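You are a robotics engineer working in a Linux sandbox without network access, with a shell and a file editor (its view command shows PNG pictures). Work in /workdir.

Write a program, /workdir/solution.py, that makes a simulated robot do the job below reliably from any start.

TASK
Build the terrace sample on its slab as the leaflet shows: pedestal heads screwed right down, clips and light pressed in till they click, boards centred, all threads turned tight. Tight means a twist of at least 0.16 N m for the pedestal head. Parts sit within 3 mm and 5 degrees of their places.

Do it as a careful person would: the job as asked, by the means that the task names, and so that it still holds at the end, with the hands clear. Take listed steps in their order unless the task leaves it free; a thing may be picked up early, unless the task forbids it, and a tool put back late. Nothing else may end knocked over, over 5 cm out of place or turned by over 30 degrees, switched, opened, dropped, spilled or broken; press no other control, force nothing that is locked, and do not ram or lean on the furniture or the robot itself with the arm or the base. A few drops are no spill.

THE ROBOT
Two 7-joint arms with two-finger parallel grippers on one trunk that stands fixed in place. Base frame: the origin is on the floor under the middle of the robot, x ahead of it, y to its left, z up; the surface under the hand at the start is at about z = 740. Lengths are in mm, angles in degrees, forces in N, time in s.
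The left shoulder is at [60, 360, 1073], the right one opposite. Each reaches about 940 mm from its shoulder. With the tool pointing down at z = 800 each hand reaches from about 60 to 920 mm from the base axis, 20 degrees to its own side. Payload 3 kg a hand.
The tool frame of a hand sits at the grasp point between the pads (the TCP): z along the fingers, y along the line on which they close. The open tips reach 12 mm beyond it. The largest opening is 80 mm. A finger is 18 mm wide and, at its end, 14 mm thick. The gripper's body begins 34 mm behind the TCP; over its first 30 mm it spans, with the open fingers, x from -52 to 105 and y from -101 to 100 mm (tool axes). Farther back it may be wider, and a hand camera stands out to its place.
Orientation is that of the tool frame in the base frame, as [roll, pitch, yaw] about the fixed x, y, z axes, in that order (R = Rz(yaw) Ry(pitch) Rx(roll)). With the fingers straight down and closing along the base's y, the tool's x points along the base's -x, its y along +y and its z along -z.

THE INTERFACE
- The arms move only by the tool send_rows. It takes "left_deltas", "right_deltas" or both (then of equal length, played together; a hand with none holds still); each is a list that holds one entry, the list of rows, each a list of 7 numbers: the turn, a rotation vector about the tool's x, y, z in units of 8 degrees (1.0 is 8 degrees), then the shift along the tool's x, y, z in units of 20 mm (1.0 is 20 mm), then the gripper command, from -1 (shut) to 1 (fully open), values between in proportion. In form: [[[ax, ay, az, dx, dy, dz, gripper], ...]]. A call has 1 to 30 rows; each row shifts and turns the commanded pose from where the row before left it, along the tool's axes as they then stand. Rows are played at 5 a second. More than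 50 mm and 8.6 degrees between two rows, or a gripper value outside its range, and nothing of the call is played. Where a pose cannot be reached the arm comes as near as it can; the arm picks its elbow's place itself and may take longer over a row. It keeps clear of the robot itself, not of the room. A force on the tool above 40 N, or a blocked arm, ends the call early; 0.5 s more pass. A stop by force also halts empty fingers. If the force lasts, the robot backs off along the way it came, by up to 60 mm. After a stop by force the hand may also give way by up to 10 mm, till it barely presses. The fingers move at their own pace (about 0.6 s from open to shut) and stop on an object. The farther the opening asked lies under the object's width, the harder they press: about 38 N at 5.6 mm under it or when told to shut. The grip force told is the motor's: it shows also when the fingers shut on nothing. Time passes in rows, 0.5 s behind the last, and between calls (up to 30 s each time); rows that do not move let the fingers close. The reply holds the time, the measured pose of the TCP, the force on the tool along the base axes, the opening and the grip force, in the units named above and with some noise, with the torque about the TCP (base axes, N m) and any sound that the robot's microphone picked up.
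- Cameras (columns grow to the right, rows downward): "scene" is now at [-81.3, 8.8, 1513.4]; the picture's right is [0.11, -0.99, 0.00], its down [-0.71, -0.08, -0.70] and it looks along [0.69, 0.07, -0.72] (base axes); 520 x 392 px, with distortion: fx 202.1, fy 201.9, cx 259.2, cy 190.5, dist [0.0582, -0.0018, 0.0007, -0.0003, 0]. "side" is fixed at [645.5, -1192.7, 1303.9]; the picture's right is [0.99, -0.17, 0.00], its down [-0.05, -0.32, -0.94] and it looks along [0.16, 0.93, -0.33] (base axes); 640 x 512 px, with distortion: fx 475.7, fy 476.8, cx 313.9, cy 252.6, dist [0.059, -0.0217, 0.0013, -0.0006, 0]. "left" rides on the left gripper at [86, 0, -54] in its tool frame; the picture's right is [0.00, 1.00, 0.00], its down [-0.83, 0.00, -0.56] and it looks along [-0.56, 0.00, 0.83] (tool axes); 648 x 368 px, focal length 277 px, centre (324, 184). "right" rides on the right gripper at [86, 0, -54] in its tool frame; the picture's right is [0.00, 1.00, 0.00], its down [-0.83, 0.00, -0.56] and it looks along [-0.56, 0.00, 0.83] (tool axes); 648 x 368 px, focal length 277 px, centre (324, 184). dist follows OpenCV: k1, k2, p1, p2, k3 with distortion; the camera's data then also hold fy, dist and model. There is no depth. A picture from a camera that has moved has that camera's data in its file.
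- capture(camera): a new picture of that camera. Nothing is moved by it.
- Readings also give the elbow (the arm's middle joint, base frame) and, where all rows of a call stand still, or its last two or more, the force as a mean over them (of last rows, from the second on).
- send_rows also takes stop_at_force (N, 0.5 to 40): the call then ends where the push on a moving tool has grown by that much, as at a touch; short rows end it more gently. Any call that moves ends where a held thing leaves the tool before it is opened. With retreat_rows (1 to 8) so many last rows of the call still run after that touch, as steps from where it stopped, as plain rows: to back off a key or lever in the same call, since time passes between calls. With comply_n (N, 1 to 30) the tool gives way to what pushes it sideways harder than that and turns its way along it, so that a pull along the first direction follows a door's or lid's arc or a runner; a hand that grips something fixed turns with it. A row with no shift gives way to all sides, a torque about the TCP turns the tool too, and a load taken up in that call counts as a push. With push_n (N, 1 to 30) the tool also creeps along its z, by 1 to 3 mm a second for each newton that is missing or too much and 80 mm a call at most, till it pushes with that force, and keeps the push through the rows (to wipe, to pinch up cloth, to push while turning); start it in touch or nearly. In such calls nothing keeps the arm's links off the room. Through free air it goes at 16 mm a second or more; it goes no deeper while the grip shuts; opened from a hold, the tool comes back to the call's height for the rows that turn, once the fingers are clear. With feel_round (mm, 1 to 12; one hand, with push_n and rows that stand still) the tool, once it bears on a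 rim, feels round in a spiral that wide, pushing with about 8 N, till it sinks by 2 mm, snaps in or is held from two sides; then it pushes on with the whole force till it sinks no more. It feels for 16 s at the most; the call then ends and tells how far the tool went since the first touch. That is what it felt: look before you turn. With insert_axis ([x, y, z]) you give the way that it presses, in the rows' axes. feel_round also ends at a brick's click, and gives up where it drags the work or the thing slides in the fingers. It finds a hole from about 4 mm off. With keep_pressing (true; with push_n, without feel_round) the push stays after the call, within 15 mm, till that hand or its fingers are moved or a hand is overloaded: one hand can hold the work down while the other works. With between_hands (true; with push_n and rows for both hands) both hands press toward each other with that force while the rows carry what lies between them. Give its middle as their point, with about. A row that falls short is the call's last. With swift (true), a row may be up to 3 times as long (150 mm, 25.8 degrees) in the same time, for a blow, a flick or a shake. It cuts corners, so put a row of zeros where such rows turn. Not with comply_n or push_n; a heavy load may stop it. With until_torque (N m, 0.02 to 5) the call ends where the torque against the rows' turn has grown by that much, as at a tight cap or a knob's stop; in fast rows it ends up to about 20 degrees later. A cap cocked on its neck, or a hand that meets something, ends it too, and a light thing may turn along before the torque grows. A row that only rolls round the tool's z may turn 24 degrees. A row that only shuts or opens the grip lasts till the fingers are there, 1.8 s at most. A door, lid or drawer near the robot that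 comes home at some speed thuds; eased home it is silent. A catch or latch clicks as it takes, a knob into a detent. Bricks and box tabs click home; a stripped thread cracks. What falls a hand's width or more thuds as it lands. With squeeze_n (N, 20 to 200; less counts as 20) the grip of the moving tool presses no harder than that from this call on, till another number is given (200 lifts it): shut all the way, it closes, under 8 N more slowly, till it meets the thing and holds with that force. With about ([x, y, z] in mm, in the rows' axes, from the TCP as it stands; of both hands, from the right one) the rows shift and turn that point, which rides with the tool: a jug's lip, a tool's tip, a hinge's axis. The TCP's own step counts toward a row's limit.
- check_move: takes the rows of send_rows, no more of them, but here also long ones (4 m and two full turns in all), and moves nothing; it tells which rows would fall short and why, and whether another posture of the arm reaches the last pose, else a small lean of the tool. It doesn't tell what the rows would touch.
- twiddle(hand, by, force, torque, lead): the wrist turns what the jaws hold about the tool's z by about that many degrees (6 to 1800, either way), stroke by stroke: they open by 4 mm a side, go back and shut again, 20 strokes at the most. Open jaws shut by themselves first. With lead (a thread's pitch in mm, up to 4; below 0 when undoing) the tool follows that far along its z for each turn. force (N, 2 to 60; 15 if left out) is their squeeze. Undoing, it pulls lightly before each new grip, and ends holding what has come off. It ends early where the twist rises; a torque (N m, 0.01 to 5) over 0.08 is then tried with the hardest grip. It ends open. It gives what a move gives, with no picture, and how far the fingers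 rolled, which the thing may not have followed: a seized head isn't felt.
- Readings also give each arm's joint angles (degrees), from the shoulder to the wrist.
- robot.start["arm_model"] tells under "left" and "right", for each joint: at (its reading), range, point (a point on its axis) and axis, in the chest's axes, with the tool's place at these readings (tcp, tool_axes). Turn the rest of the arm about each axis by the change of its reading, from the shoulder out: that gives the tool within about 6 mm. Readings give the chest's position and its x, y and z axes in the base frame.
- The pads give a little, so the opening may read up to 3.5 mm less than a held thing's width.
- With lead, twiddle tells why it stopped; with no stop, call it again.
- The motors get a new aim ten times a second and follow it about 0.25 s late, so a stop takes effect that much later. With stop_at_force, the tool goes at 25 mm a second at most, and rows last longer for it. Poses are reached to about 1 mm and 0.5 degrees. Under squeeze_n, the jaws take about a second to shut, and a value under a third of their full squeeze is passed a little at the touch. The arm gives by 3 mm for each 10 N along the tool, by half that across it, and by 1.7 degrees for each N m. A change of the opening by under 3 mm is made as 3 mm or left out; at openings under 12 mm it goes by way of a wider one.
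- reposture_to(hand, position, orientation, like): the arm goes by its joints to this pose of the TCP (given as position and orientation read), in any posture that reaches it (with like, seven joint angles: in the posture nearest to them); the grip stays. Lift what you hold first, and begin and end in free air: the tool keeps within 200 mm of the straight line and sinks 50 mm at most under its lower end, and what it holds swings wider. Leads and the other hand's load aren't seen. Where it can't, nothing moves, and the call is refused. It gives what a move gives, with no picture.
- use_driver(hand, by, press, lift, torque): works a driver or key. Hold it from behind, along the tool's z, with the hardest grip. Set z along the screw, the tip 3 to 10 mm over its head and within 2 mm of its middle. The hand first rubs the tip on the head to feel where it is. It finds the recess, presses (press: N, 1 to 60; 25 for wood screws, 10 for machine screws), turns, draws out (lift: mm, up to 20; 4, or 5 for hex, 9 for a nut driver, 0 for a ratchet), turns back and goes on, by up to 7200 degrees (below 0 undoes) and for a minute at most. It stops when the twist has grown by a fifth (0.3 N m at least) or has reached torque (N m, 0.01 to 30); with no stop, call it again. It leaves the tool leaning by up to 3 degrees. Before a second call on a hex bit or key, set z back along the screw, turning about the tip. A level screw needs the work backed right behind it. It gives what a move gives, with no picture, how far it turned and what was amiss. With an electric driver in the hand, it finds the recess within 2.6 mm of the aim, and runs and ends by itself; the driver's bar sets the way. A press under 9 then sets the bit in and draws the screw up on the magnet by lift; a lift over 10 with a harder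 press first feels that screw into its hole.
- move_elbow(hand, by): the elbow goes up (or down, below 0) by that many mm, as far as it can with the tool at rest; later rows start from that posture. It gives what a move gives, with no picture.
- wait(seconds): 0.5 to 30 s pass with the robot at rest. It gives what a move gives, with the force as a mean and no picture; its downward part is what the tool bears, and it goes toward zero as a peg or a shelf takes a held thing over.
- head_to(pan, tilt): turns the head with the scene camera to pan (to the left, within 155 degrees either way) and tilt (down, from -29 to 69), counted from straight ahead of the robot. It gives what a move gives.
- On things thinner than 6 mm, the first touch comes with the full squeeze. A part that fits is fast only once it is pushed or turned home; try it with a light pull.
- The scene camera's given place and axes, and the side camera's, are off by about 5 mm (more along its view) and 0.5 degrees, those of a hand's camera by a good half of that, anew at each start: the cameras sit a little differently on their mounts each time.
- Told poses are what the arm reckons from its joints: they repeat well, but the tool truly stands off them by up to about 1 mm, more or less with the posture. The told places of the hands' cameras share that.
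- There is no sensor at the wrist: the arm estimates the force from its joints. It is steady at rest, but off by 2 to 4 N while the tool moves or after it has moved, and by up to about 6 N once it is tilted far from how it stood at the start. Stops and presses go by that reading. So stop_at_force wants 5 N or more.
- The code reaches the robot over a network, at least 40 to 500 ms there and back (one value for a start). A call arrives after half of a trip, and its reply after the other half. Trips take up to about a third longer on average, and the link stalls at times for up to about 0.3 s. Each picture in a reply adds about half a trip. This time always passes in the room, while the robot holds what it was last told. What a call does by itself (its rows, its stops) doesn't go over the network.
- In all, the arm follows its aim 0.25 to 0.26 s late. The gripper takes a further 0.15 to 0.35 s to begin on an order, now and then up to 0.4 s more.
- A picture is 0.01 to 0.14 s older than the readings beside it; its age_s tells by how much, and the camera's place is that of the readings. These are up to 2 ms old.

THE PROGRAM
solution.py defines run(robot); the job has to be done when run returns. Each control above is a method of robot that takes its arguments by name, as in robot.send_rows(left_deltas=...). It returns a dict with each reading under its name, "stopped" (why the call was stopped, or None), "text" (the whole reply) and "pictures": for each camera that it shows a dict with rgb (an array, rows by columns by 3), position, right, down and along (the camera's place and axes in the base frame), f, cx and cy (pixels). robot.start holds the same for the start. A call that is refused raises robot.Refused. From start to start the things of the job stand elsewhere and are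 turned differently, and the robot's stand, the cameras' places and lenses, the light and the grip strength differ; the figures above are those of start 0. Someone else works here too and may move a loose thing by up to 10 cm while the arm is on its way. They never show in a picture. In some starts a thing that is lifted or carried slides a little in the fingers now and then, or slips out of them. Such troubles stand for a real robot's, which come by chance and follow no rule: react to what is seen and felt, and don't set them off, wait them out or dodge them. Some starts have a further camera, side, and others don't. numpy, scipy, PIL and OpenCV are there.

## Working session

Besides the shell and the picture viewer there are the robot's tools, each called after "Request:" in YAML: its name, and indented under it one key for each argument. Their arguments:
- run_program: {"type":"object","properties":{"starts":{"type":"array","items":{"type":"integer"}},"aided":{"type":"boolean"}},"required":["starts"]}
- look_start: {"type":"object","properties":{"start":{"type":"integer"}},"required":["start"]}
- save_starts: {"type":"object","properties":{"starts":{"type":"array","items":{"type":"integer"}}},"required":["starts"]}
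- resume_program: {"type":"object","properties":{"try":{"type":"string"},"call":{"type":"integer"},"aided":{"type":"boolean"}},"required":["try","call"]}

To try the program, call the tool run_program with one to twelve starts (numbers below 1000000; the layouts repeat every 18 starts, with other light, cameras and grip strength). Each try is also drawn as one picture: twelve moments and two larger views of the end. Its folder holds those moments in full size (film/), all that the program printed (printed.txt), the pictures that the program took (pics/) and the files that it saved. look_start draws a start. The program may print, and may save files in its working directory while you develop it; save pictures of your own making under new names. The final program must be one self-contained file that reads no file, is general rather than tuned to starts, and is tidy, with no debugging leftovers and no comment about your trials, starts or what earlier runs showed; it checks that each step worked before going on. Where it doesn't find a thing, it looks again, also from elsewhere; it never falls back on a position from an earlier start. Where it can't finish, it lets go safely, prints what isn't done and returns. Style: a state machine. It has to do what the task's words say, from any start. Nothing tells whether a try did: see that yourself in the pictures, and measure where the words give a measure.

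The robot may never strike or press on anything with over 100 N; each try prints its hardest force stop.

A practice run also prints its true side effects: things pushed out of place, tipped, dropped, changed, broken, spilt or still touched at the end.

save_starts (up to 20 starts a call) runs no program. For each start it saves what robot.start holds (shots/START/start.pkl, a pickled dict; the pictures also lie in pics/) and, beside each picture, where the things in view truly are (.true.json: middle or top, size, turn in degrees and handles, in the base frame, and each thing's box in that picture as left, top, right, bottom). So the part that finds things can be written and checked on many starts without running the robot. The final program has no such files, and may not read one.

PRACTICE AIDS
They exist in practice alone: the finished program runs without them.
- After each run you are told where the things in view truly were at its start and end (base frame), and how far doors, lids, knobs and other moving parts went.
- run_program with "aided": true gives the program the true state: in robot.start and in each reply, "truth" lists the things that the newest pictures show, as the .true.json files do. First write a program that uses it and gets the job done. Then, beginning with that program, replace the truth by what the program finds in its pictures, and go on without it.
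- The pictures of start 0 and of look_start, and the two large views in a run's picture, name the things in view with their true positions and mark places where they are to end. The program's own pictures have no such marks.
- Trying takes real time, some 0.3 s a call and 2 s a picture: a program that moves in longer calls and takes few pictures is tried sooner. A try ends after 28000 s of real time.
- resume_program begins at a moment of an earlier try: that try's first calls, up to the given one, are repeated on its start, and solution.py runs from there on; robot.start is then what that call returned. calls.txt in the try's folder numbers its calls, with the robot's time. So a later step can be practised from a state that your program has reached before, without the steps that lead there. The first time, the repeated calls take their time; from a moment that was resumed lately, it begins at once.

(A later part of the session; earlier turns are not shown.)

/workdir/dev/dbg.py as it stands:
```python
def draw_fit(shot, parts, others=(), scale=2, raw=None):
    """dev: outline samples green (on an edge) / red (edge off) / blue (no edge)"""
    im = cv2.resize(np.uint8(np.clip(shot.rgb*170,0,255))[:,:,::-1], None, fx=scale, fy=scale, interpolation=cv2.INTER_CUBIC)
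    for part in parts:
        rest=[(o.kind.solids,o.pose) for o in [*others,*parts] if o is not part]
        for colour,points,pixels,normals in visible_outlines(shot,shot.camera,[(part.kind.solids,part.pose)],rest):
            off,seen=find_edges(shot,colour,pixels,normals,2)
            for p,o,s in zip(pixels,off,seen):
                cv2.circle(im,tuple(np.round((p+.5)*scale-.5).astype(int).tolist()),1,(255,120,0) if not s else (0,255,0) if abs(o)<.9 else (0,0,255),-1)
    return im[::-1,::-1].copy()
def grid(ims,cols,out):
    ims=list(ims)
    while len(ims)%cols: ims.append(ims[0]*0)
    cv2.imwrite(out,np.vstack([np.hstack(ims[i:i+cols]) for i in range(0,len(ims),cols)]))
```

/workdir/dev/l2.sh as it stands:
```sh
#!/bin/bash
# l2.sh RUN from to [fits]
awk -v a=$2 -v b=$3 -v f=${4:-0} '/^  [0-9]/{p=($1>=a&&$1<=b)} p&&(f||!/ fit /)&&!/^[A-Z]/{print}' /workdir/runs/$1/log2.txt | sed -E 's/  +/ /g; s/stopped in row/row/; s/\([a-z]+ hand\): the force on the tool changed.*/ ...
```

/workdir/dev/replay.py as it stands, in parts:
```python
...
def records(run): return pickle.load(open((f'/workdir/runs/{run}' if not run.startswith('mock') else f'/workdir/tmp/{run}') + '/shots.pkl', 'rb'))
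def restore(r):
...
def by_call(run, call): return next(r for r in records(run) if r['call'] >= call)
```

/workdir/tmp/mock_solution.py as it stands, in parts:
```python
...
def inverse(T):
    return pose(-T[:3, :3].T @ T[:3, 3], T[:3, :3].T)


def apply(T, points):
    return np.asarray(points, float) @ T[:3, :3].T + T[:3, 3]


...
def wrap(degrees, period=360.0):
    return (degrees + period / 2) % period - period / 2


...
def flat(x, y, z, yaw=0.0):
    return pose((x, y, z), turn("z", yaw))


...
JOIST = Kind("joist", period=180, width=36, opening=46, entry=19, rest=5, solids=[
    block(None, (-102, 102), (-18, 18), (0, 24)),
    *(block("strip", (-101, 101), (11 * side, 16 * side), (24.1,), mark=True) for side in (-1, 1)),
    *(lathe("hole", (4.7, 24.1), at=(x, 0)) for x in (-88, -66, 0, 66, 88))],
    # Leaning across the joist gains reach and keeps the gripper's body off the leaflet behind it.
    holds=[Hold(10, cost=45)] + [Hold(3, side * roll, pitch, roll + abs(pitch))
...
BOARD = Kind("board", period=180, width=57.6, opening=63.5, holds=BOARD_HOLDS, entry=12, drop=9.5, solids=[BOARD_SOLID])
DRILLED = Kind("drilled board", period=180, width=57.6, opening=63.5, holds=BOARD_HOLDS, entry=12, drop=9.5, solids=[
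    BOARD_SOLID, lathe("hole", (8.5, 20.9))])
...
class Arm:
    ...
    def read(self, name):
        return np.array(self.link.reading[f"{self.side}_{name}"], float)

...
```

```bash
cd /workdir; cat dev/w_log.py; cat dev/replay.py dev/show.py
```

```text
# ================= dev wrapper =================
import sys, io, pickle, time, traceback, base64, zlib, os
np.set_printoptions(precision=1, suppress=True, linewidth=220)
KINDS = {k.name: k for k in (SLAB, BORE, *LOOSE_KINDS)}
TRUE_NAME = {'slab': 'pedestal slab', 'head': 'pedestal head', 'pad': 'joist pad', 'joist': 'aluminium joist', 'clip': 'board clip',
             'board': 'reeded teak', 'drilled board': 'drilled teak', 'light': 'light', 'holder': 'holder'}
DEV = dict(calls=0, truth=[], shots=0, state=None, job=None, rec=[])


class Spy:
    def __init__(self, robot):
        self._r = robot; self.start = robot.start; self.Refused = robot.Refused

    def send_rows(self, **k):
        DEV['calls'] += 1
        r = self._r.send_rows(**k)
        extra = [l[:110] for l in r['text'].split('\n') if not l.startswith(('left_', 'right_', 'chest', 'head p', 'clock', 'left joints', 'right joints', 'stops so far'))]
        for side in ('left', 'right'):
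            if side + '_deltas' in k:
                LOG2.write(f"  {DEV['calls']} {DEV['state']} t{r['clock']} {side[0]} n{len(k[side+'_deltas'][0])} {r[side+'_position']} {r[side+'_orientation']} F{r[side+'_force']} Tz{r[side+'_wrist_torque'][2]} w{r[side+'_width']} {extra or ''}\n")
        if extra and not all('asked' in e or 'snap' in e for e in extra): print('    !', DEV['calls'], extra)
        return r

    def capture(self, camera):
        DEV['calls'] += 1
        r = self._r.capture(camera=camera)
        DEV['truth'] = r.get('truth', [])
        job = DEV['job']; pic = dict(r['pictures'][camera]); pic['rgb'] = cv2.imencode('.png', pic['rgb'])[1].tobytes()
        arm = job.arms[camera == 'right']
        DEV['rec'].append(dict(call=DEV['calls'], state=DEV['state'], side=camera, pic=pic, truth=DEV['truth'], mount=arm.mount, width=arm.width, tool=arm.pose,
                               seat=job.seats.index(job.seat) if job.seat else None, table=job.world.table,
                               part=job.world.parts.index(job.plan.part) if job.plan and job.plan.part in job.world.parts else None,
                               parts=[(p.kind.name, p.pose, 'arm' if isinstance(p.bearer, Arm) else 'slab' if p.bearer else None) for p in job.world.parts]))
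        return r


def versus(part):
    c = [t for t in DEV['truth'] if TRUE_NAME[part.kind.name] in t['name'] and ('holder' in t['name']) == (part.kind is HOLDER)]
    if not c: return f'{part.kind.name} {part.at} (no truth)'
    s = part.skin; mid = (s.max(0) + s.min(0)) / 2
    t = min(c, key=lambda t: norm(t['centre'] - mid))
    yaw = f" dyaw {wrap(heading(part.pose[:, 0]) - t['yaw'], 90):.1f}" if part.kind.period else ''
    return f"{part.kind.name} {part.at} err {mid - t['centre']}{yaw} tilt {tilt(part.pose):.1f}/{t['tilt']}"


class Saver(pickle.Pickler):
    def persistent_id(self, o):
        if isinstance(o, Kind): return ('kind', o.name)
        if isinstance(o, Link): return ('link', '')
        if isinstance(o, Shot): return ('none', '')
        if isinstance(o, State): return ('state', o.name)
        if isinstance(o, type) and o.__name__ in ('Arm', 'World', 'Part', 'Seat', 'Plan', 'Hold'): return ('class', o.__name__)


def save_job(job):
    f = io.BytesIO(); Saver(f).dump({k: v for k, v in job.__dict__.items()}); return f.getvalue()


def load_job(job, data):
    class Loader(pickle.Unpickler):
        def persistent_load(self, pid):
            return {'kind': lambda n: KINDS[n], 'link': lambda n: job.link, 'none': lambda n: None, 'state': lambda n: State[n], 'class': lambda n: globals()[n]}[pid[0]](pid[1])
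    job.__dict__.update(Loader(io.BytesIO(data)).load())


_fit = fit
def fit(shots, part, others, slack, *a, **k):
    r = _fit(shots, part, others, slack, *a, **k)
    d = inverse(part.pose) @ r.pose
    LOG2.write(f"      fit {part.kind.name} at {part.at} moved {d[:3, 3]} {rotation_vector(d[:3, :3])} {r.count}/{r.expected}={r.share:.2f} L{r.lengthwise:.2f}\n")
    return r


def run(robot):
    global LOG2
    out = sys.stdout; sys.stdout = open('log.txt', 'w', buffering=1); LOG2 = open('log2.txt', 'w', buffering=1)
    saves = {}
    try:
        state = State.FIND_SLAB
        if RESUME:
            DEV['calls'], name, data = pickle.loads(zlib.decompress(base64.b64decode(RESUME)))
            job = Job.__new__(Job); job.link = Link(Spy(robot)); load_job(job, data); state = State[name]
        else:
            job = Job(Spy(robot))
        DEV['job'] = job
        while state is not State.DONE:
            DEV['state'] = state.name; c0 = time.process_time()
            saves[DEV['calls'], state.name] = save_job(job)
            if STOP(job, state): break
            LOG2.write(f'{state.name}\n'); n = DEV['calls']; shots = len(DEV['rec'])
            new = job.step(state)
            line = f"[{n}] t{job.link.reading['clock']:.0f} {state.name}>{new.name} cpu{time.process_time() - c0:.1f}"
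            p = job.plan
            if state is State.CHOOSE and p: line += f" seat{job.seats.index(job.seat)} {p.arm.side} {p.part.kind.name} {p.part.at} {p.hold} turn {p.turn} cost {p.cost:.0f} {'RELAY' if p.resting_place is not None else ''}"
            elif len(DEV['rec']) > shots:
                if p and state not in (State.SEARCH, State.DRAG): line += ' ' + versus(p.part)
                if p and p.arm.load: line += f' inhand {p.part.local[:3, 3]} {rotation_vector((p.part.local @ pose(axes=DOWN))[:3, :3])}'
                if job.world.slab and state is not State.SIGHT: line += ' | ' + versus(job.world.slab)
            if state in (State.LOWER, State.PRESS) and p and p.arm.load: line += f" off {p.part.at - job.goal[:3, 3]} F{p.arm.read('force')}"
            if state is State.GRASP: line += f' w{p.arm.width}'
            if state is State.CALIBRATE: line += ''.join(f' {a.side} {a.mount[:3, 3]} {np.round(rotation_vector(a.mount[:3, :3]) * 10)}' for a in job.arms)
            if state in (State.SURVEY, State.SEARCH): line += ' ' + ' '.join(f'{q.kind.name}{np.int32(q.at)}' for q in job.world.parts if q.bearer is None)
            if state not in (State.RELEASE,): print(line)
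            state = new
    except Exception:
        traceback.print_exc(file=sys.stdout)
    finally:
        sys.stdout.close(); sys.stdout = out; LOG2.close()
        pickle.dump(DEV['rec'], open('shots.pkl', 'wb')); pickle.dump(saves, open('saves.pkl', 'wb'))
        lines = open('log.txt').read().splitlines()
        print(len(lines), 'log lines; last:', lines[-1][:150]); print('\n'.join(l[:120] for l in lines if l[:1].isupper())[:600])
"""helpers to replay recorded shots: exec this file"""
import glob, pickle, sys, time
exec(''.join(open(f).read() for f in sorted(glob.glob('/workdir/dev/p[1-5]_*.py'))) + open('/workdir/dev/dbg.py').read())
np.set_printoptions(precision=1, suppress=True, linewidth=200)
KINDS = {k.name: k for k in (SLAB, BORE, *LOOSE_KINDS)}
class Hand:
    pass
def records(run): return pickle.load(open((f'/workdir/runs/{run}' if not run.startswith('mock') else f'/workdir/tmp/{run}') + '/shots.pkl', 'rb'))
def restore(r):
    pic = dict(r['pic']); pic['rgb'] = cv2.imdecode(np.frombuffer(pic['rgb'], np.uint8), 1)
    sh = Shot(pic, r['mount']); sh.raw = pic['rgb']; sh.fingers = [([block(None, b[0], b[1], -b[2]) for b in gripper_boxes(r['width'])[:8]], r['tool'] @ pose(axes=DOWN))]
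    w = World(); w.table = r['table']; arm = Arm.__new__(Arm); arm.__class__ = type('A', (Arm,), dict(pose=r['tool']))
    for name, P, b in r['parts']:
        p = Part(KINDS[name], P); w.parts.append(p)
        if name == 'slab': w.slab = p
        if b: p.pass_to(arm if b == 'arm' else w.slab)
    return sh, w, (w.parts[r['part']] if r['part'] is not None else None)
def by_call(run, call): return next(r for r in records(run) if r['call'] >= call)
# show.py RUN scale cols call... : recorded shots with the world as known before the shot drawn in
exec(open('/workdir/dev/replay.py').read())
R = records(sys.argv[1]); ims = []
for c in sys.argv[4:]:
    raw = c.endswith('r'); r = next(r for r in R if r['call'] >= int(c.rstrip('r'))); sh, w, p = restore(r)
    im = draw_fit(sh, [] if raw else w.parts, scale=float(sys.argv[2])); cv2.putText(im, f"{r['call']} {r['state']} {r['side']}", (4, 16), 0, .55, (0, 255, 255), 2); ims.append(im)
grid(ims, int(sys.argv[3]), '/workdir/tmp/v.png')
```

```bash
cd /workdir; dev/l2.sh 012_start14 433 445; echo; dev/l2.sh 012_start14 463 476;  echo; dev/l2.sh 012_start7 468 525
```

```text
 433 SIGHT t747.6 r n11 [449.9, -480.7, 1000.9] [179.9, -0.1, 180.0] F[-1.8, 1.5, -2.1] Tz0.08 w29.5 
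 434 SIGHT t751.5 l n13 [577.1, 456.9, 911.6] [179.8, 0.1, 90.4] F[1.3, 0.3, -1.1] Tz-0.02 w63.9 
 436 GRASP t753.8 l n7 [576.9, 396.3, 782.4] [179.8, 0.1, 90.5] F[0.7, -1.3, -1.1] Tz0.12 w63.9 
 437 GRASP t755.2 l n5 [578.2, 395.7, 773.3] [179.7, 0.1, 90.4] F[1.6, -1.9, -0.2] Tz-0.02 w63.9 ['row 4 TOUCH
 438 RECOVER t756.8 l n4 [577.9, 395.8, 823.1] [179.9, 0.1, 90.4] F[-0.2, -1.9, -2.3] Tz-0.02 w63.9 
 439 SIGHT t758.9 l n7 [653.6, 401.1, 910.6] [-179.7, 0.1, 90.4] F[0.7, 0.0, 0.8] Tz-0.17 w63.9 
 441 GRASP t761.2 l n7 [652.7, 341.4, 781.5] [-179.6, 0.0, 89.9] F[-0.6, 0.6, 0.4] Tz-0.02 w63.9 
 442 GRASP t762.7 l n5 [653.3, 339.7, 772.8] [-179.5, 0.0, 89.9] F[0.7, 0.1, 0.3] Tz-0.01 w63.9 ['row 4 TOUCH
 443 RECOVER t764.0 l n4 [652.5, 341.0, 822.3] [-179.6, 0.0, 89.9] F[1.0, -2.2, -2.9] Tz-0.23 w63.9 
 444 SIGHT t766.3 l n8 [575.4, 456.6, 911.1] [-180.0, 0.0, 90.4] F[2.9, -0.6, -1.0] Tz0.06 w63.9 

 463 RECOVER t793.0 l n4 [653.3, 326.7, 823.3] [179.9, -11.9, 89.5] F[1.1, -0.1, -1.6] Tz0.11 w63.9 
 464 SIGHT t795.3 l n8 [576.0, 454.8, 911.0] [179.8, -0.1, 90.6] F[0.7, 0.5, -1.1] Tz0.01 w63.9 
 466 GRASP t797.5 l n7 [577.8, 395.2, 781.6] [179.8, -0.2, 90.6] F[1.2, 0.7, -0.8] Tz-0.04 w63.9 
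 467 GRASP t799.1 l n5 [578.2, 395.3, 758.2] [179.8, -0.2, 90.6] F[1.6, -0.2, -1.3] Tz0.06 w63.9 
 468 GRASP t800.6 l n1 [578.1, 395.3, 758.3] [179.9, -0.2, 90.6] F[1.5, -0.6, -1.1] Tz0.09 w57.8 
 469 GRASP t802.0 l n4 [578.0, 395.2, 778.4] [179.9, -0.2, 90.6] F[1.0, -1.2, -1.7] Tz0.02 w57.8 
 470 CARRY t805.4 l n14 [673.3, 52.5, 922.7] [179.9, -0.2, 86.6] F[1.6, -0.5, -2.6] Tz0.01 w57.8 
 472 LOWER t806.9 l n3 [753.0, 48.3, 899.9] [179.9, -0.1, 86.6] F[1.3, -2.3, -2.2] Tz0.11 w57.8 
 473 LOWER t808.1 l n3 [753.4, 48.9, 872.2] [179.9, -0.2, 86.6] F[1.8, -2.3, -3.0] Tz0.14 w57.8 
 474 LOWER t809.9 l n8 [752.5, 48.6, 860.6] [180.0, -0.3, 86.6] F[1.2, -0.5, -3.8] Tz-0.03 w57.8 ['row 6 TOUCH
 475 LOWER t811.3 l n4 [753.5, 48.4, 881.2] [179.9, -0.3, 86.6] F[1.4, 0.7, -4.1] Tz-0.12 w57.8 
 476 GIVE_UP t813.1 l n6 [753.4, 48.3, 910.4] [180.0, -0.3, 86.6] F[0.9, -1.7, -2.6] Tz-0.19 w57.8 

 468 GRASP t802.6 l n4 [571.8, 379.8, 780.5] [-179.9, 0.0, 91.4] F[-0.5, 0.7, -2.8] Tz-0.09 w57.8 
 469 CARRY t806.0 l n14 [667.2, 77.5, 925.7] [179.8, 0.1, 83.0] F[-0.1, 1.2, -1.8] Tz-0.08 w57.8 
 471 LOWER t807.6 l n3 [746.5, 67.1, 903.6] [-179.9, 0.2, 82.4] F[-0.4, 1.1, -2.1] Tz0.03 w57.8 
 472 LOWER t808.8 l n3 [746.5, 67.0, 876.6] [-179.9, 0.2, 82.4] F[-1.2, 0.5, -1.6] Tz0.06 w57.8 
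 473 LOWER t811.1 l n8 [747.9, 67.8, 859.5] [180.0, 0.3, 82.8] F[0.9, 1.0, 0.8] Tz0.15 w57.8 ['row 8 TOUCH
 474 LOWER t812.7 l n5 [746.0, 66.4, 883.2] [179.9, 0.1, 82.6] F[0.5, -0.3, -3.2] Tz0.1 w57.8 
 475 RECOVER t814.5 l n6 [745.8, 66.7, 912.2] [180.0, 0.1, 82.6] F[-0.1, 1.2, -2.2] Tz-0.05 w57.8 
 476 CARRY t815.9 l n4 [668.0, 77.9, 926.0] [179.9, 0.0, 82.6] F[-0.1, 0.4, -1.8] Tz0.07 w57.8 
 478 LOWER t817.6 l n3 [746.9, 66.7, 902.3] [180.0, -2.0, 82.5] F[-0.2, 0.1, -1.7] Tz0.05 w57.8 
 479 LOWER t818.8 l n3 [747.6, 67.0, 875.5] [180.0, -2.0, 82.5] F[1.4, 1.3, -0.2] Tz0.13 w57.8 
 480 LOWER t821.0 l n8 [747.5, 66.4, 855.0] [180.0, -2.0, 82.6] F[-1.2, 1.5, 2.4] Tz0.3 w57.8 
 481 RELEASE t823.4 l n1 [747.5, 66.4, 855.0] [180.0, -2.0, 82.6] F[-0.4, 1.0, -0.2] Tz0.22 w63.8 
 482 RELEASE t824.4 l n2 [747.4, 64.5, 888.0] [180.0, -2.0, 82.6] F[0.6, 0.4, -0.4] Tz0.18 w63.8 
 483 CHECK t826.4 l n7 [755.2, 121.0, 1008.3] [180.0, -2.0, 82.6] F[0.3, 0.3, -1.4] Tz0.09 w63.8 
 485 SIGHT t829.5 l n10 [670.7, 452.0, 911.1] [-179.9, 0.0, 91.4] F[0.5, -0.4, 0.0] Tz-0.08 w63.8 
 487 GRASP t831.8 l n7 [671.9, 392.9, 782.2] [-179.9, 0.0, 90.9] F[-0.5, 0.6, -0.1] Tz0.09 w63.8 
 488 GRASP t833.4 l n5 [671.3, 391.5, 759.2] [-179.9, 0.0, 90.9] F[0.5, -0.1, 0.9] Tz0.1 w63.8 
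 489 GRASP t834.9 l n1 [671.3, 391.5, 759.3] [-179.9, 0.0, 90.9] F[-0.2, -0.2, 1.4] Tz0.04 w57.8 
 490 GRASP t836.3 l n4 [670.8, 391.3, 778.9] [-179.9, 0.0, 90.9] F[0.3, 1.0, -2.8] Tz0.07 w57.8 
 491 CARRY t839.7 l n14 [538.0, 93.9, 924.9] [-180.0, 0.0, 82.7] F[1.2, -0.1, -0.8] Tz0.11 w57.8 
 493 LOWER t841.4 l n3 [619.4, 83.0, 902.0] [-180.0, 0.2, 82.1] F[-0.7, -0.2, -1.7] Tz0.08 w57.8 
 494 LOWER t842.6 l n3 [618.7, 83.4, 874.7] [-179.9, 0.2, 82.2] F[0.2, 1.0, -0.1] Tz0.16 w57.8 
 495 LOWER t844.5 l n8 [618.4, 83.6, 863.5] [-179.9, 0.1, 82.3] F[-0.2, 1.2, -0.3] Tz0.17 w57.8 ['row 6 TOUCH
 496 LOWER t845.9 l n4 [618.8, 83.8, 882.3] [-180.0, 0.3, 82.2] F[1.0, 0.1, -2.2] Tz-0.01 w57.8 
 497 RECOVER t847.7 l n6 [619.2, 83.8, 911.8] [-179.9, 0.2, 82.2] F[0.2, 1.0, -3.1] Tz0.11 w57.8 
 498 CARRY t849.1 l n4 [539.0, 93.2, 925.2] [-179.9, 0.2, 82.2] F[-0.5, 1.1, -1.7] Tz0.11 w57.8 
 500 LOWER t850.7 l n3 [618.6, 83.5, 901.6] [179.9, 0.9, 82.2] F[-0.5, 0.0, -1.3] Tz-0.06 w57.8 
 501 LOWER t851.9 l n3 [618.3, 83.6, 874.6] [179.9, 0.9, 82.1] F[0.7, 0.2, -0.7] Tz0.15 w57.8 
 502 LOWER t854.0 l n8 [617.8, 83.4, 859.4] [-179.8, 0.6, 82.5] F[1.3, 0.7, 1.9] Tz0.19 w57.8 ['row 8 TOUCH
 503 LOWER t855.6 l n5 [618.4, 83.8, 881.9] [-179.9, 1.1, 82.4] F[0.7, -0.1, -2.9] Tz0.1 w57.8 
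 504 LOWER t856.6 l n2 [618.8, 85.6, 875.0] [-179.9, 1.1, 82.4] F[1.5, 0.5, -1.2] Tz0.24 w57.8 
 505 LOWER t858.7 l n8 [618.4, 85.9, 859.5] [-179.8, 0.9, 82.5] F[-0.1, 0.1, 0.6] Tz0.21 w57.8 ['row 8 TOUCH
 506 LOWER t860.3 l n5 [619.3, 85.5, 881.8] [180.0, 1.1, 82.4] F[1.1, 0.2, -2.0] Tz0.08 w57.8 
 507 LOWER t861.3 l n2 [618.0, 81.7, 875.5] [-179.9, 1.1, 82.4] F[0.9, 0.0, -0.3] Tz0.1 w57.8 
 508 LOWER t863.5 l n8 [617.6, 81.2, 859.3] [-179.8, 1.0, 82.5] F[0.4, -0.2, 0.5] Tz0.13 w57.8 ['row 8 TOUCH
 509 LOWER t865.1 l n5 [618.9, 81.3, 881.6] [-179.9, 1.1, 82.3] F[0.3, 0.3, -3.5] Tz0.03 w57.8 
 510 LOWER t866.1 l n2 [620.9, 83.0, 875.7] [-179.9, 1.1, 82.4] F[0.5, -0.5, -2.0] Tz0.09 w57.8 
 511 LOWER t867.9 l n8 [620.3, 83.7, 864.6] [-179.8, 1.3, 82.2] F[0.3, -1.2, 0.2] Tz0.14 w57.8 ['row 6 TOUCH
 512 LOWER t869.3 l n4 [620.5, 84.0, 881.4] [-179.9, 1.3, 82.2] F[0.0, 0.7, -2.1] Tz-0.06 w57.8 
 513 LOWER t870.3 l n2 [616.7, 83.8, 875.0] [-179.8, 1.3, 82.2] F[0.3, 0.6, -0.3] Tz0.06 w57.8 
 514 LOWER t872.3 l n8 [617.0, 83.5, 862.9] [-179.9, 1.2, 82.4] F[1.2, -0.5, -1.9] Tz0.13 w57.8 ['row 7 TOUCH
 515 LOWER t873.7 l n4 [616.7, 84.4, 880.6] [-179.9, 1.2, 82.2] F[0.2, 0.0, -2.1] Tz0.03 w57.8 
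 516 RECOVER t875.5 l n6 [616.8, 84.3, 911.4] [-179.9, 1.2, 82.2] F[0.7, 0.9, -2.2] Tz-0.12 w57.8 
 517 CARRY t878.5 l n12 [589.8, 390.0, 831.0] [179.8, 0.9, 91.2] F[0.3, 1.1, -1.6] Tz0.0 w57.8 
 519 LOWER t880.0 l n3 [671.0, 392.2, 807.7] [179.9, 2.4, 91.2] F[-0.2, 0.5, -2.4] Tz0.03 w57.8 
 520 LOWER t881.1 l n3 [670.6, 391.6, 780.8] [179.9, 2.3, 91.2] F[-0.4, 0.1, -1.7] Tz0.04 w57.8 
 521 LOWER t883.4 l n8 [671.4, 393.5, 758.8] [179.9, 2.4, 91.2] F[0.2, 0.1, 2.3] Tz0.12 w57.8 
 522 RELEASE t884.6 l n1 [671.2, 392.4, 757.7] [179.9, 2.4, 91.2] F[0.1, -0.1, 0.1] Tz0.09 w63.8 
 523 RELEASE t885.6 l n2 [670.5, 394.5, 792.1] [179.9, 2.4, 91.2] F[0.6, -0.1, -1.6] Tz0.0 w63.8 
 524 SIGHT t887.6 l n7 [669.4, 451.8, 913.2] [179.8, 0.1, 91.1] F[-0.2, -0.1, -2.1] Tz-0.1 w63.8 
```

```bash
cd /workdir; python3 dev/show.py 012_start14 1.2 2 435r 440r 469r 469; ls runs/012_start14 runs/012_start14/film
```

```text
runs/012_start14:
calls.txt
film
film.png
log.txt
log2.txt
pics
printed.txt
saves.pkl
shots.pkl
solution.py

runs/012_start14/film:
00_0s.png
01_41s.png
02_71s.png
03_109s.png
04_141s.png
05_197s.png
06_254s.png
07_353s.png
08_443s.png
09_611s.png
10_718s.png
11_826s.png
```

View /workdir/tmp/v.png

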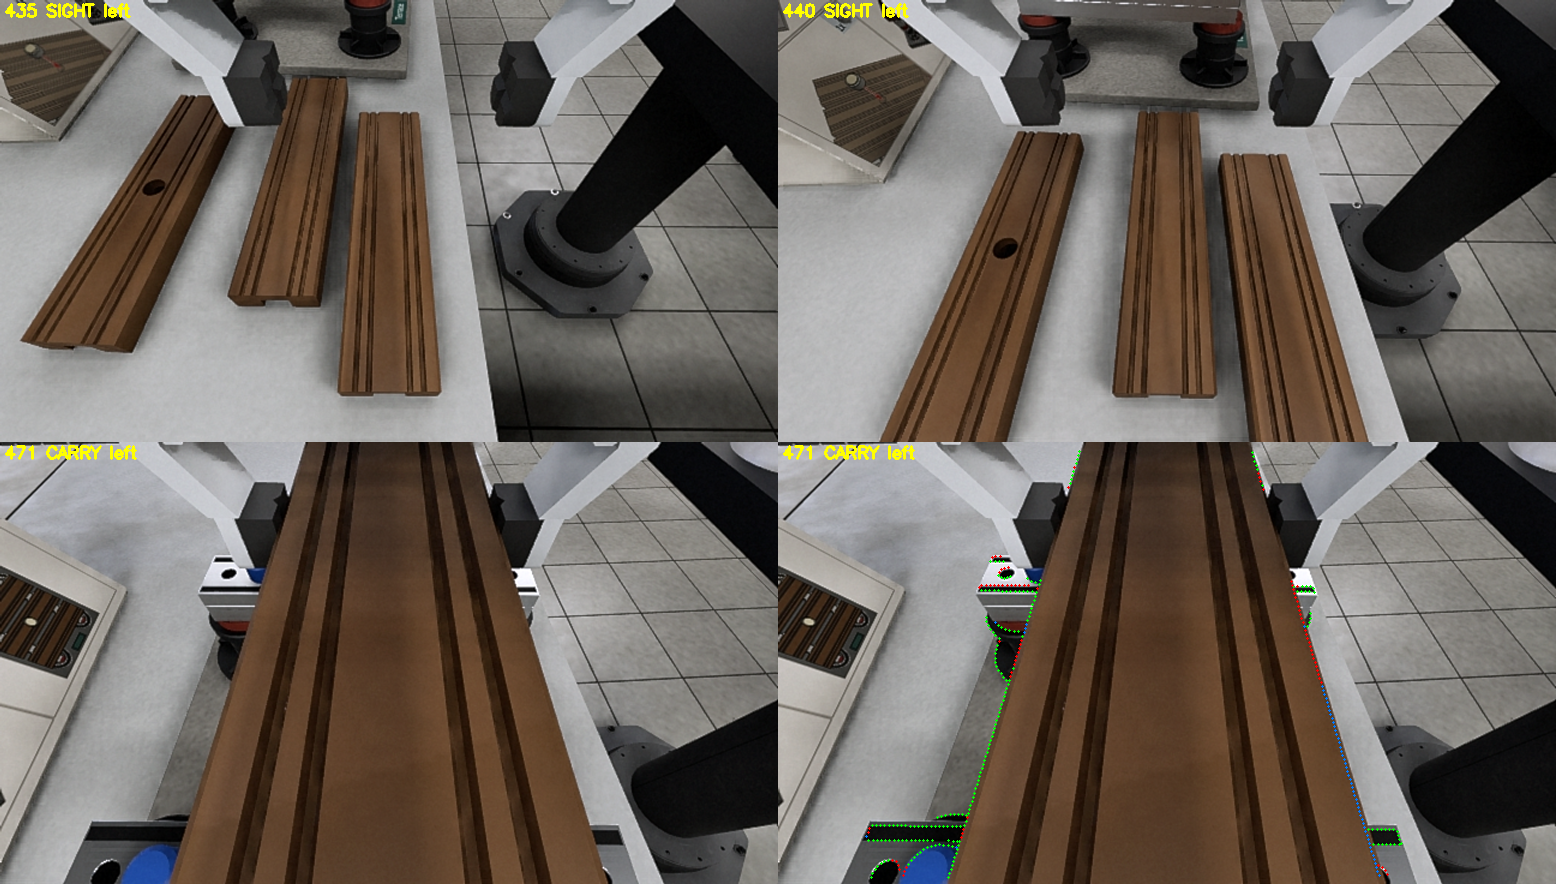

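```bash
cd /workdir; cat > tmp/t20.py <<'E'
exec(open('/workdir/dev/replay.py').read())
np.set_printoptions(precision=2)
for run in ['011_start3','012_start4','012_start5','012_start7','012_start8','012_start14']:
    R=records(run)
    done=set()
    for r in R:
        if r['state']=='CARRY' and r['seat']>=16 and r['seat'] not in done:
            done.add(r['seat'])
            T=r['truth']; sl=[t for t in T if 'slab' in t['name']]
            if not sl: continue
            s=sl[0]; S=flat(*s['centre'][:2],740,wrap(s['yaw'],90))
            sh,w,p=restore(r)
            out=f"{run} {r['call']} seat{r['seat']} "
            for t in T:
                if ('joist' in t['name'] and 'pad' not in t['name']) or t['name'].startswith('board clip'):
                    q=apply(inverse(S),t['centre']); out+=f" {t['name'][:5]} {q} y{wrap(t['yaw']-s['yaw'],90):.1f}" if 'clip' not in t['name'] else f" clip {q}"
            out+=' | mine '+' '.join(str(q.local[:2,3]) for q in w.parts if q.kind is JOIST)
            if r['seat']==16: print(out)
r=by_call('012_start14',435); sh,w,p=restore(r)
im=cv2.resize(sh.raw[225:275,180:280],None,fx=12,fy=12,interpolation=cv2.INTER_CUBIC); cv2.imwrite('/workdir/tmp/v.png',im[...,::-1])
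print([ (t['name'],t.get('size')) for t in r['truth']])
E
python3 tmp/t20.py
```

```text
011_start3 592 seat16  alumi [-1.19 80.05 83.  ] y0.0 alumi [  2.19 -80.    83.  ] y0.0 clip [-1.19 80.05 97.  ] clip [-63.88 -80.45  97.  ] | mine [-0.7  80.03] [  0.39 -80.14]
012_start4 470 seat16  alumi [-0.86 79.15 83.  ] y0.0 alumi [ -1.19 -80.05  83.  ] y0.0 clip [-0.86 79.15 97.  ] clip [-67.31 -80.59  97.  ] | mine [-0.51 79.97] [ -0.17 -79.82]
012_start5 503 seat16  alumi [ -1. -80.  83.] y0.0 alumi [ 0. 79. 83.] y0.0 clip [-66.  79.  97.] clip [66. 79. 97.] | mine [-0.17 79.7 ] [ -0.15 -79.93]
012_start7 470 seat16  alumi [ 0.18 80.62 83.  ] y0.0 alumi [  0.57 -78.52  83.  ] y0.0 clip [ 0.18 80.62 97.  ] clip [  0.57 -78.52  97.  ] | mine [  0.64 -79.58] [ 0.69 79.88]
012_start8 460 seat16  alumi [ 0.09 79.31 83.  ] y0.0 alumi [ -1.   -80.39  83.  ] y0.0 clip [ 65.27 -80.62  97.  ] clip [ -1.   -80.39  97.  ] | mine [ -0.33 -80.03] [ 0.05 79.8 ]
012_start14 471 seat16  alumi [  0.52 -79.16  83.  ] y1.0 alumi [-0.59 80.15 83.  ] y0.0 clip [-66.71  79.54  97.  ] clip [65.6  79.77 97.  ] | mine [-0.51 80.14] [ -0.41 -79.84]
[('pedestal slab', [270.0, 270.0, 53.0]), ('joist pad', [42.0, 40.0, 8.0]), ('joist pad', [42.0, 40.0, 8.0]), ('joist pad', [42.0, 40.0, 8.0]), ('joist pad', [42.0, 40.0, 8.0]), ('aluminium joist', [36.0, 204.0, 24.0]), ('aluminium joist', [36.0, 204.0, 24.0]), ('reeded teak board', [240.0, 58.0, 21.0]), ('drilled teak board', [240.0, 58.0, 21.0]), ('reeded teak board', [240.0, 58.0, 21.0]), ('pedestal head', [52.0, 52.0, 53.0]), ('pedestal head', [52.0, 52.0, 53.0]), ('pedestal head', [52.0, 52.0, 53.0]), ('pedestal head', [52.0, 52.0, 53.0]), ('board clip', [18.0, 18.0, 20.0]), ('board clip', [18.0, 18.0, 20.0])]
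```

View /workdir/tmp/v.png

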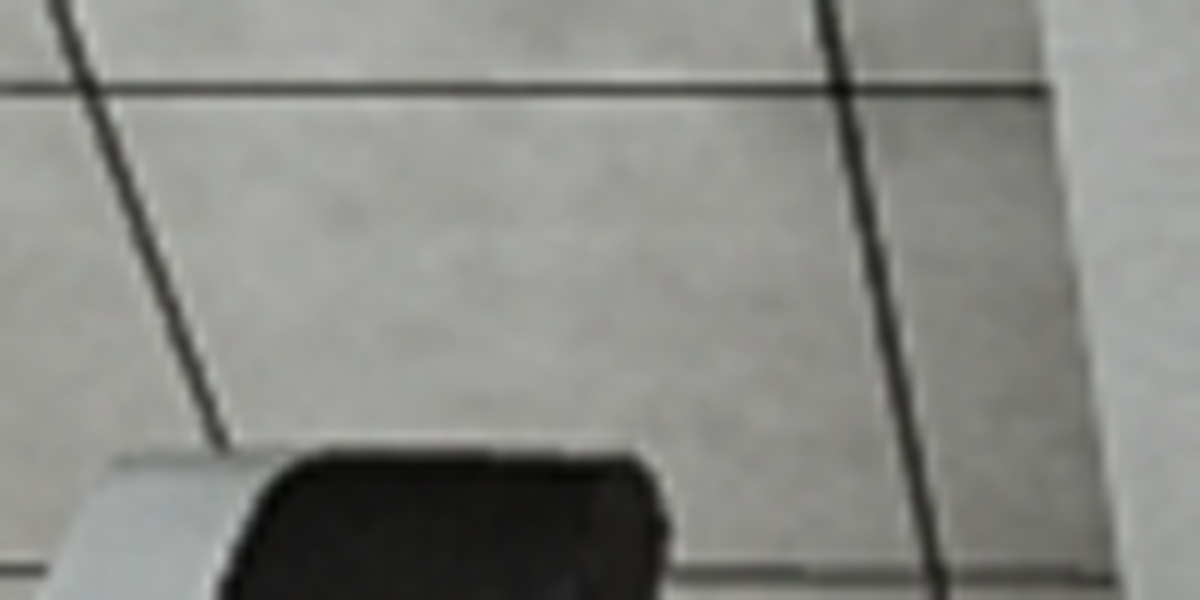

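```bash
cd /workdir; cat > tmp/t21.py <<'E'
exec(open('/workdir/dev/replay.py').read())
r=by_call('012_start14',435); sh,w,p=restore(r)
raw=sh.raw[::-1,::-1]
a=cv2.resize(raw[230:265,185:275],None,fx=9,fy=9,interpolation=cv2.INTER_CUBIC)
b=cv2.resize(raw[270:305,12:122],None,fx=9,fy=9,interpolation=cv2.INTER_CUBIC)
im=np.hstack([a,b]); im=np.uint8(np.clip((im/255.)**0.55*255,0,255))
cv2.imwrite('/workdir/tmp/v.png',im[...,::-1])
print(sh.camera[:3,3],[ (q.kind.name,q.at) for q in w.parts if q.kind in (BOARD,DRILLED)])
E
python3 tmp/t21.py
```

```text
[576.2 541.2 965.2] [('drilled board', array([765.7, 371.1, 739.8])), ('board', array([653.5, 341.3, 740. ])), ('board', array([578.5, 395.9, 740. ]))]
```

View /workdir/tmp/v.png

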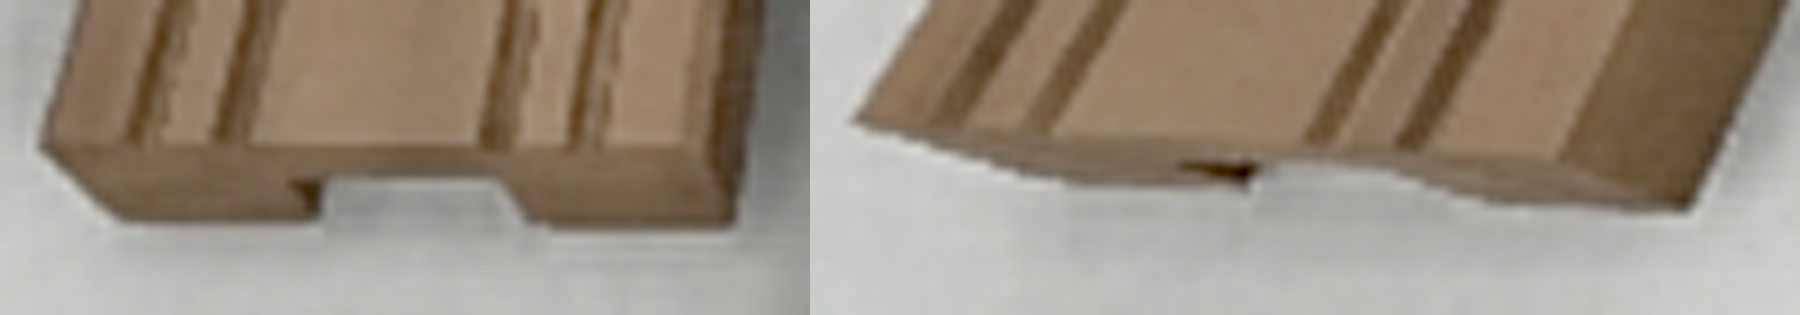

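```bash
cd /workdir; dev/l2.sh 012_start8 319 332; echo; dev/l2.sh 012_start8 347 358; echo; dev/l2.sh 012_start14 415 426; echo pad; dev/l2.sh 012_start7 240 252; echo; dev/l2.sh 012_start7 277 290; echo head; dev/l2.sh 012_start8 163 174; echo ret;  dev/l2.sh 012_start7 648 670
```

```text
 320 LOWER t592.2 l n1 [755.6, 147.6, 892.2] [179.9, 1.3, 144.1] F[0.4, -0.9, -1.3] Tz-0.08 w16.8 
 321 LOWER t593.4 l n3 [755.1, 147.7, 864.4] [180.0, 1.2, 144.1] F[-1.2, 1.1, -0.5] Tz0.0 w16.8 
 322 LOWER t595.1 l n7 [754.2, 147.4, 855.8] [180.0, 1.2, 144.1] F[-3.1, 1.1, 0.4] Tz0.12 w16.8 ['row 6 TOUCH
 323 LOWER t596.5 l n4 [755.1, 147.5, 871.6] [180.0, 1.2, 144.1] F[-1.4, 0.4, -4.0] Tz-0.2 w16.8 
 324 RECOVER t598.2 l n6 [755.2, 147.4, 901.5] [180.0, 1.2, 144.1] F[0.1, -0.3, -1.3] Tz-0.15 w16.8 
 325 CARRY t599.4 l n3 [754.5, 147.8, 918.5] [-179.7, 0.8, 144.6] F[-0.3, 1.1, -1.9] Tz-0.06 w16.8 
 327 LOWER t600.4 l n1 [754.2, 147.6, 892.6] [-179.8, 1.7, 144.6] F[-1.3, 0.3, -1.8] Tz0.05 w16.8 
 328 LOWER t601.6 l n3 [754.0, 148.2, 864.4] [-179.8, 1.6, 144.6] F[0.2, -0.5, -0.6] Tz0.03 w16.8 
 329 LOWER t603.8 l n7 [753.8, 148.4, 850.6] [-179.8, 1.6, 144.6] F[-1.3, 1.1, 0.2] Tz0.09 w16.8 ['row 7 TOUCH
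 330 PRESS t604.5 l n1 [753.2, 148.4, 850.6] [-179.9, 1.7, 144.6] F[-0.3, 1.9, 3.4] Tz0.0 w16.8 
 331 PRESS t605.3 l n1 [753.2, 148.6, 850.4] [-179.9, 1.9, 144.6] F[-0.8, 1.0, 6.4] Tz0.07 w16.8 
 332 PRESS t606.0 l n1 [753.4, 148.8, 850.3] [-179.9, 2.0, 144.6] F[-2.1, 0.9, 9.5] Tz0.08 w16.8 

 347 LOWER t625.4 l n1 [688.3, 153.8, 892.7] [-179.5, 0.8, 145.4] F[-1.3, -0.4, -1.7] Tz0.04 w16.8 
 348 LOWER t626.6 l n3 [687.5, 153.7, 865.4] [-179.5, 0.6, 145.4] F[-0.1, -0.3, -2.1] Tz0.09 w16.8 
 349 LOWER t628.2 l n7 [688.4, 154.2, 855.7] [-179.5, 0.6, 145.4] F[-1.9, -0.1, -2.4] Tz-0.08 w16.8 ['row 6 TOUCH
 350 LOWER t629.6 l n4 [688.3, 153.4, 871.7] [-179.5, 0.6, 145.4] F[0.9, 0.4, -4.0] Tz-0.08 w16.8 
 351 RECOVER t631.4 l n6 [688.3, 153.8, 901.9] [-179.5, 0.6, 145.4] F[0.0, -0.2, -1.9] Tz-0.15 w16.8 
 352 CARRY t632.5 l n3 [687.9, 154.2, 920.1] [-179.8, 1.0, 144.9] F[0.4, 1.5, -2.9] Tz-0.07 w16.8 
 354 LOWER t633.8 l n1 [688.0, 153.6, 894.2] [-179.7, 1.9, 144.9] F[-1.2, -0.4, -0.3] Tz-0.15 w16.8 
 355 LOWER t635.0 l n3 [687.8, 154.3, 866.2] [-179.7, 1.8, 144.9] F[0.2, 1.5, -1.5] Tz0.19 w16.8 
 356 LOWER t637.2 l n7 [688.4, 154.4, 851.4] [-179.7, 1.8, 144.9] F[-1.0, 0.7, -1.7] Tz0.03 w16.8 ['row 7 TOUCH
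 357 PRESS t638.0 l n1 [688.1, 154.2, 851.2] [-179.8, 1.9, 144.9] F[-0.4, 1.2, 2.7] Tz0.02 w16.8 
 358 PRESS t638.7 l n1 [688.0, 154.3, 851.0] [-179.8, 2.0, 144.9] F[-0.6, 0.6, 5.8] Tz0.0 w16.8 

 415 LOWER t725.0 r n1 [614.6, -21.0, 889.6] [-179.8, 0.9, -123.6] F[-2.7, 1.3, -0.6] Tz0.11 w16.9 
 416 LOWER t726.2 r n3 [615.1, -21.6, 862.5] [-179.8, 0.8, -123.6] F[-2.5, 1.1, -1.4] Tz0.03 w16.9 
 417 LOWER t728.0 r n7 [615.6, -21.5, 853.3] [-179.8, 0.8, -123.6] F[-1.7, 0.7, -0.5] Tz0.0 w16.9 ['row 6 TOUCH
 418 LOWER t729.4 r n4 [615.6, -20.9, 870.1] [-179.8, 0.8, -123.6] F[-0.8, 2.4, -0.3] Tz0.01 w16.9 
 419 RECOVER t731.2 r n6 [615.1, -21.0, 899.9] [-179.8, 0.8, -123.6] F[-1.7, 0.7, -3.7] Tz0.06 w16.9 
 420 CARRY t732.4 r n3 [615.0, -22.1, 917.2] [-179.9, 0.8, -123.1] F[-1.8, 0.4, -3.3] Tz0.0 w16.9 
 422 LOWER t733.9 r n1 [614.7, -21.7, 890.2] [-179.7, 1.6, -123.1] F[-2.2, 1.7, -1.8] Tz-0.11 w16.9 
 423 LOWER t735.0 r n3 [614.3, -23.0, 862.7] [-179.7, 1.5, -123.1] F[-0.6, 1.3, -1.4] Tz-0.03 w16.9 
 424 LOWER t737.3 r n7 [614.8, -22.1, 848.7] [-179.7, 1.5, -123.1] F[-0.6, 0.0, -0.3] Tz0.1 w16.9 ['row 7 TOUCH
 425 PRESS t738.1 r n1 [614.8, -22.5, 848.5] [-179.7, 1.6, -123.1] F[-1.3, 0.4, 3.9] Tz0.04 w16.9 
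 426 PRESS t738.9 r n1 [614.7, -22.6, 848.3] [-179.6, 1.7, -123.1] F[-0.1, 0.6, 7.2] Tz-0.06 w16.9 
pad
 240 LOWER t465.4 r n1 [759.8, -15.1, 882.5] [179.6, -0.6, -126.8] F[2.0, -0.4, -0.8] Tz0.06 w38.9 
 241 LOWER t466.6 r n3 [760.4, -15.4, 855.0] [179.6, -0.6, -126.8] F[0.7, -2.0, 0.0] Tz0.13 w38.9 
 242 LOWER t469.5 r n13 [760.9, -14.2, 825.3] [179.6, -0.6, -126.8] F[6.1, 1.0, -1.7] Tz0.16 w38.9 ['row 12 TOUCH
 243 LOWER t471.5 r n7 [760.2, -15.0, 862.2] [179.6, -0.6, -126.8] F[1.2, -0.6, 0.2] Tz-0.04 w38.9 
 244 RECOVER t473.3 r n6 [760.3, -15.3, 891.5] [179.6, -0.6, -126.8] F[1.5, -2.1, -2.1] Tz-0.11 w38.9 
 245 CARRY t474.5 r n3 [760.6, -15.4, 888.9] [179.9, -0.9, -126.3] F[2.3, 0.4, -0.4] Tz0.04 w38.9 
 247 LOWER t475.6 r n1 [759.9, -16.5, 881.2] [179.9, -1.6, -126.3] F[2.1, -0.6, -0.9] Tz0.14 w38.9 
 248 LOWER t476.8 r n3 [759.8, -16.6, 854.3] [179.9, -1.6, -126.3] F[1.0, -0.9, -1.0] Tz0.07 w38.9 
 249 LOWER t480.1 r n13 [760.0, -14.9, 822.8] [179.9, -1.6, -126.4] F[2.8, 1.1, -4.3] Tz0.12 w38.9 ['row 13 TOUCH
 250 RELEASE t481.3 r n1 [760.3, -15.8, 823.9] [179.9, -1.6, -126.4] F[0.1, -0.2, -1.2] Tz0.11 w53.9 
 251 RELEASE t482.4 r n2 [760.5, -14.8, 859.3] [179.9, -1.6, -126.3] F[2.1, -0.1, 0.1] Tz-0.15 w53.9 
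 252 CHECK t484.6 r n8 [760.7, -15.3, 884.2] [180.0, -0.3, -153.6] F[1.4, 0.0, 1.2] Tz-0.03 w53.9 

 277 LOWER t524.3 r n1 [586.1, 6.0, 884.8] [179.8, -0.6, -126.7] F[1.3, -0.8, 0.4] Tz0.2 w38.5 
 278 LOWER t525.5 r n3 [586.3, 6.0, 857.8] [179.8, -0.6, -126.7] F[-0.6, -2.4, -0.9] Tz0.2 w38.5 
 279 LOWER t528.3 r n13 [585.4, 6.2, 831.7] [179.8, -0.6, -126.7] F[0.5, -0.6, -0.5] Tz0.12 w38.5 ['row 11 TOUCH
 280 LOWER t530.1 r n6 [586.1, 4.9, 862.2] [179.8, -0.6, -126.7] F[2.3, 0.5, 0.6] Tz-0.09 w38.5 
 281 RECOVER t531.9 r n6 [586.1, 5.6, 892.4] [179.8, -0.6, -126.7] F[0.2, -0.1, -0.1] Tz-0.03 w38.5 
 282 CARRY t533.1 r n3 [585.0, 6.3, 891.2] [179.8, -0.6, -126.7] F[-0.8, -1.1, 0.8] Tz0.0 w38.5 
 284 LOWER t534.2 r n1 [585.0, 5.6, 884.1] [179.8, -1.8, -126.7] F[-0.3, 0.8, 0.6] Tz0.03 w38.5 
 285 LOWER t535.4 r n3 [584.7, 6.3, 856.3] [179.8, -1.8, -126.7] F[0.9, 0.1, -2.0] Tz0.25 w38.5 
 286 LOWER t537.9 r n13 [585.7, 6.1, 834.8] [179.8, -1.8, -126.7] F[2.8, 0.9, -0.5] Tz0.09 w38.5 ['row 9 TOUCH
 287 LOWER t539.7 r n6 [585.0, 6.5, 863.1] [179.8, -1.8, -126.7] F[0.2, -0.6, -1.4] Tz-0.12 w38.5 
 288 LOWER t540.7 r n2 [583.4, 5.0, 858.0] [179.8, -1.8, -126.7] F[1.4, -0.7, 0.2] Tz0.16 w38.5 
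 289 LOWER t542.5 r n13 [584.0, 3.8, 847.1] [179.8, -1.8, -126.7] F[1.1, -0.1, -0.3] Tz0.14 w38.5 ['row 6 TOUCH
 290 LOWER t543.9 r n4 [583.8, 4.4, 861.6] [179.8, -1.8, -126.7] F[0.8, -0.8, -2.8] Tz-0.12 w38.5 
head
 163 LOWER t325.3 r n1 [589.1, 5.2, 851.1] [179.9, -1.9, -125.5] F[1.5, 1.4, -1.0] Tz-0.02 w49.5 
 164 LOWER t326.5 r n3 [588.8, 5.1, 823.6] [179.9, -1.9, -125.5] F[0.0, 0.7, 0.0] Tz0.06 w49.5 
 165 LOWER t328.0 r n9 [588.8, 4.2, 814.6] [179.9, -1.9, -125.5] F[1.8, 2.2, -0.2] Tz0.1 w49.5 ['row 5 TOUCH
 166 LOWER t329.4 r n4 [588.4, 5.3, 829.7] [179.9, -1.9, -125.5] F[0.2, 1.7, -2.0] Tz0.03 w49.5 
 167 RECOVER t331.2 r n6 [589.1, 4.7, 859.9] [179.9, -1.9, -125.5] F[1.7, 0.0, -0.7] Tz0.0 w49.5 
 168 CARRY t332.4 r n3 [589.1, 4.4, 869.8] [179.9, -1.9, -125.0] F[1.0, 0.5, -1.6] Tz-0.04 w49.5 
 170 LOWER t333.6 r n1 [588.6, 2.6, 853.9] [179.4, 1.5, -124.9] F[1.2, 0.7, -1.1] Tz0.08 w49.5 
 171 LOWER t334.8 r n3 [588.1, 2.1, 827.2] [179.5, 1.4, -124.9] F[0.9, 0.2, 0.5] Tz0.01 w49.5 
 172 LOWER t336.6 r n9 [587.9, 2.8, 813.5] [179.4, 1.5, -125.0] F[0.1, 2.1, 0.9] Tz0.12 w49.5 ['row 6 TOUCH
 173 RELEASE t337.8 r n1 [588.0, 2.1, 813.5] [179.4, 1.5, -124.9] F[-0.8, -0.2, -0.3] Tz0.15 w62.4 
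 174 SCREW t338.6 r n1 [588.0, 2.6, 812.2] [179.9, 0.0, -125.0] F[-0.2, 0.7, -0.5] Tz0.09 w62.4 
ret
 648 CENTRE t1078.2 r n5 [662.9, -60.6, 896.1] [-179.7, -0.4, -97.1] F[2.2, -2.3, -1.9] Tz-0.05 w0.0 
 649 CENTRE t1080.2 r n7 [672.2, 16.7, 1007.0] [-179.7, -0.3, -97.2] F[2.0, -0.9, -0.7] Tz0.06 w63.8 
 651 RETURN_SLAB t1084.6 r n13 [449.9, -478.8, 1000.5] [-179.8, 0.1, -179.9] F[0.4, -0.7, -2.1] Tz0.04 w63.8 
 652 RETURN_SLAB t1087.8 l n13 [507.9, 96.4, 790.4] [180.0, 12.2, 172.7] F[1.1, -0.3, 0.4] Tz0.08 w80.0 
 653 RETURN_SLAB t1090.2 l n9 [532.6, 92.9, 756.4] [180.0, 12.2, 172.7] F[0.4, 0.0, 1.2] Tz0.04 w80.0 
 654 RETURN_SLAB t1092.3 l n13 [548.8, 90.2, 754.0] [179.9, 10.6, 173.0] F[1.5, -0.6, -1.0] Tz0.11 w80.0 ['row 8 (left hand): the force on the tool passed its limit at 40
 655 RECOVER t1093.7 l n4 [538.6, 91.5, 803.0] [179.9, 10.7, 172.9] F[0.6, -0.5, -1.6] Tz-0.11 w80.0 
 656 RETURN_SLAB t1096.1 l n9 [505.7, 96.3, 792.1] [179.8, 12.0, 173.0] F[1.7, 0.2, 0.1] Tz-0.04 w80.0 
 657 RETURN_SLAB t1098.5 l n9 [531.3, 93.9, 756.3] [179.8, 12.0, 173.0] F[1.7, -0.5, -0.6] Tz0.18 w80.0 
 658 RETURN_SLAB t1101.7 l n13 [575.0, 87.9, 754.0] [179.9, 11.1, 172.9] F[-17.7, 2.0, 0.2] Tz0.14 w80.0 
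 659 RETURN_SLAB t1102.7 l n2 [558.0, 90.7, 771.4] [-180.0, 12.2, 173.0] F[1.7, 0.3, -0.5] Tz0.07 w80.0 
 660 RETURN_SLAB t1105.3 l n10 [631.6, 109.2, 985.2] [179.9, 0.1, 156.4] F[0.4, 0.1, 0.2] Tz0.15 w80.0 
 662 PARK t1108.3 l n10 [449.9, 480.5, 999.4] [-179.8, 0.4, 180.0] F[0.1, 0.3, -0.3] Tz0.1 w80.0 
 663 PARK t1109.9 r n1 [449.0, -480.2, 1000.3] [-179.8, 0.1, -179.9] F[0.9, -0.9, 0.0] Tz0.04 w63.8 
```

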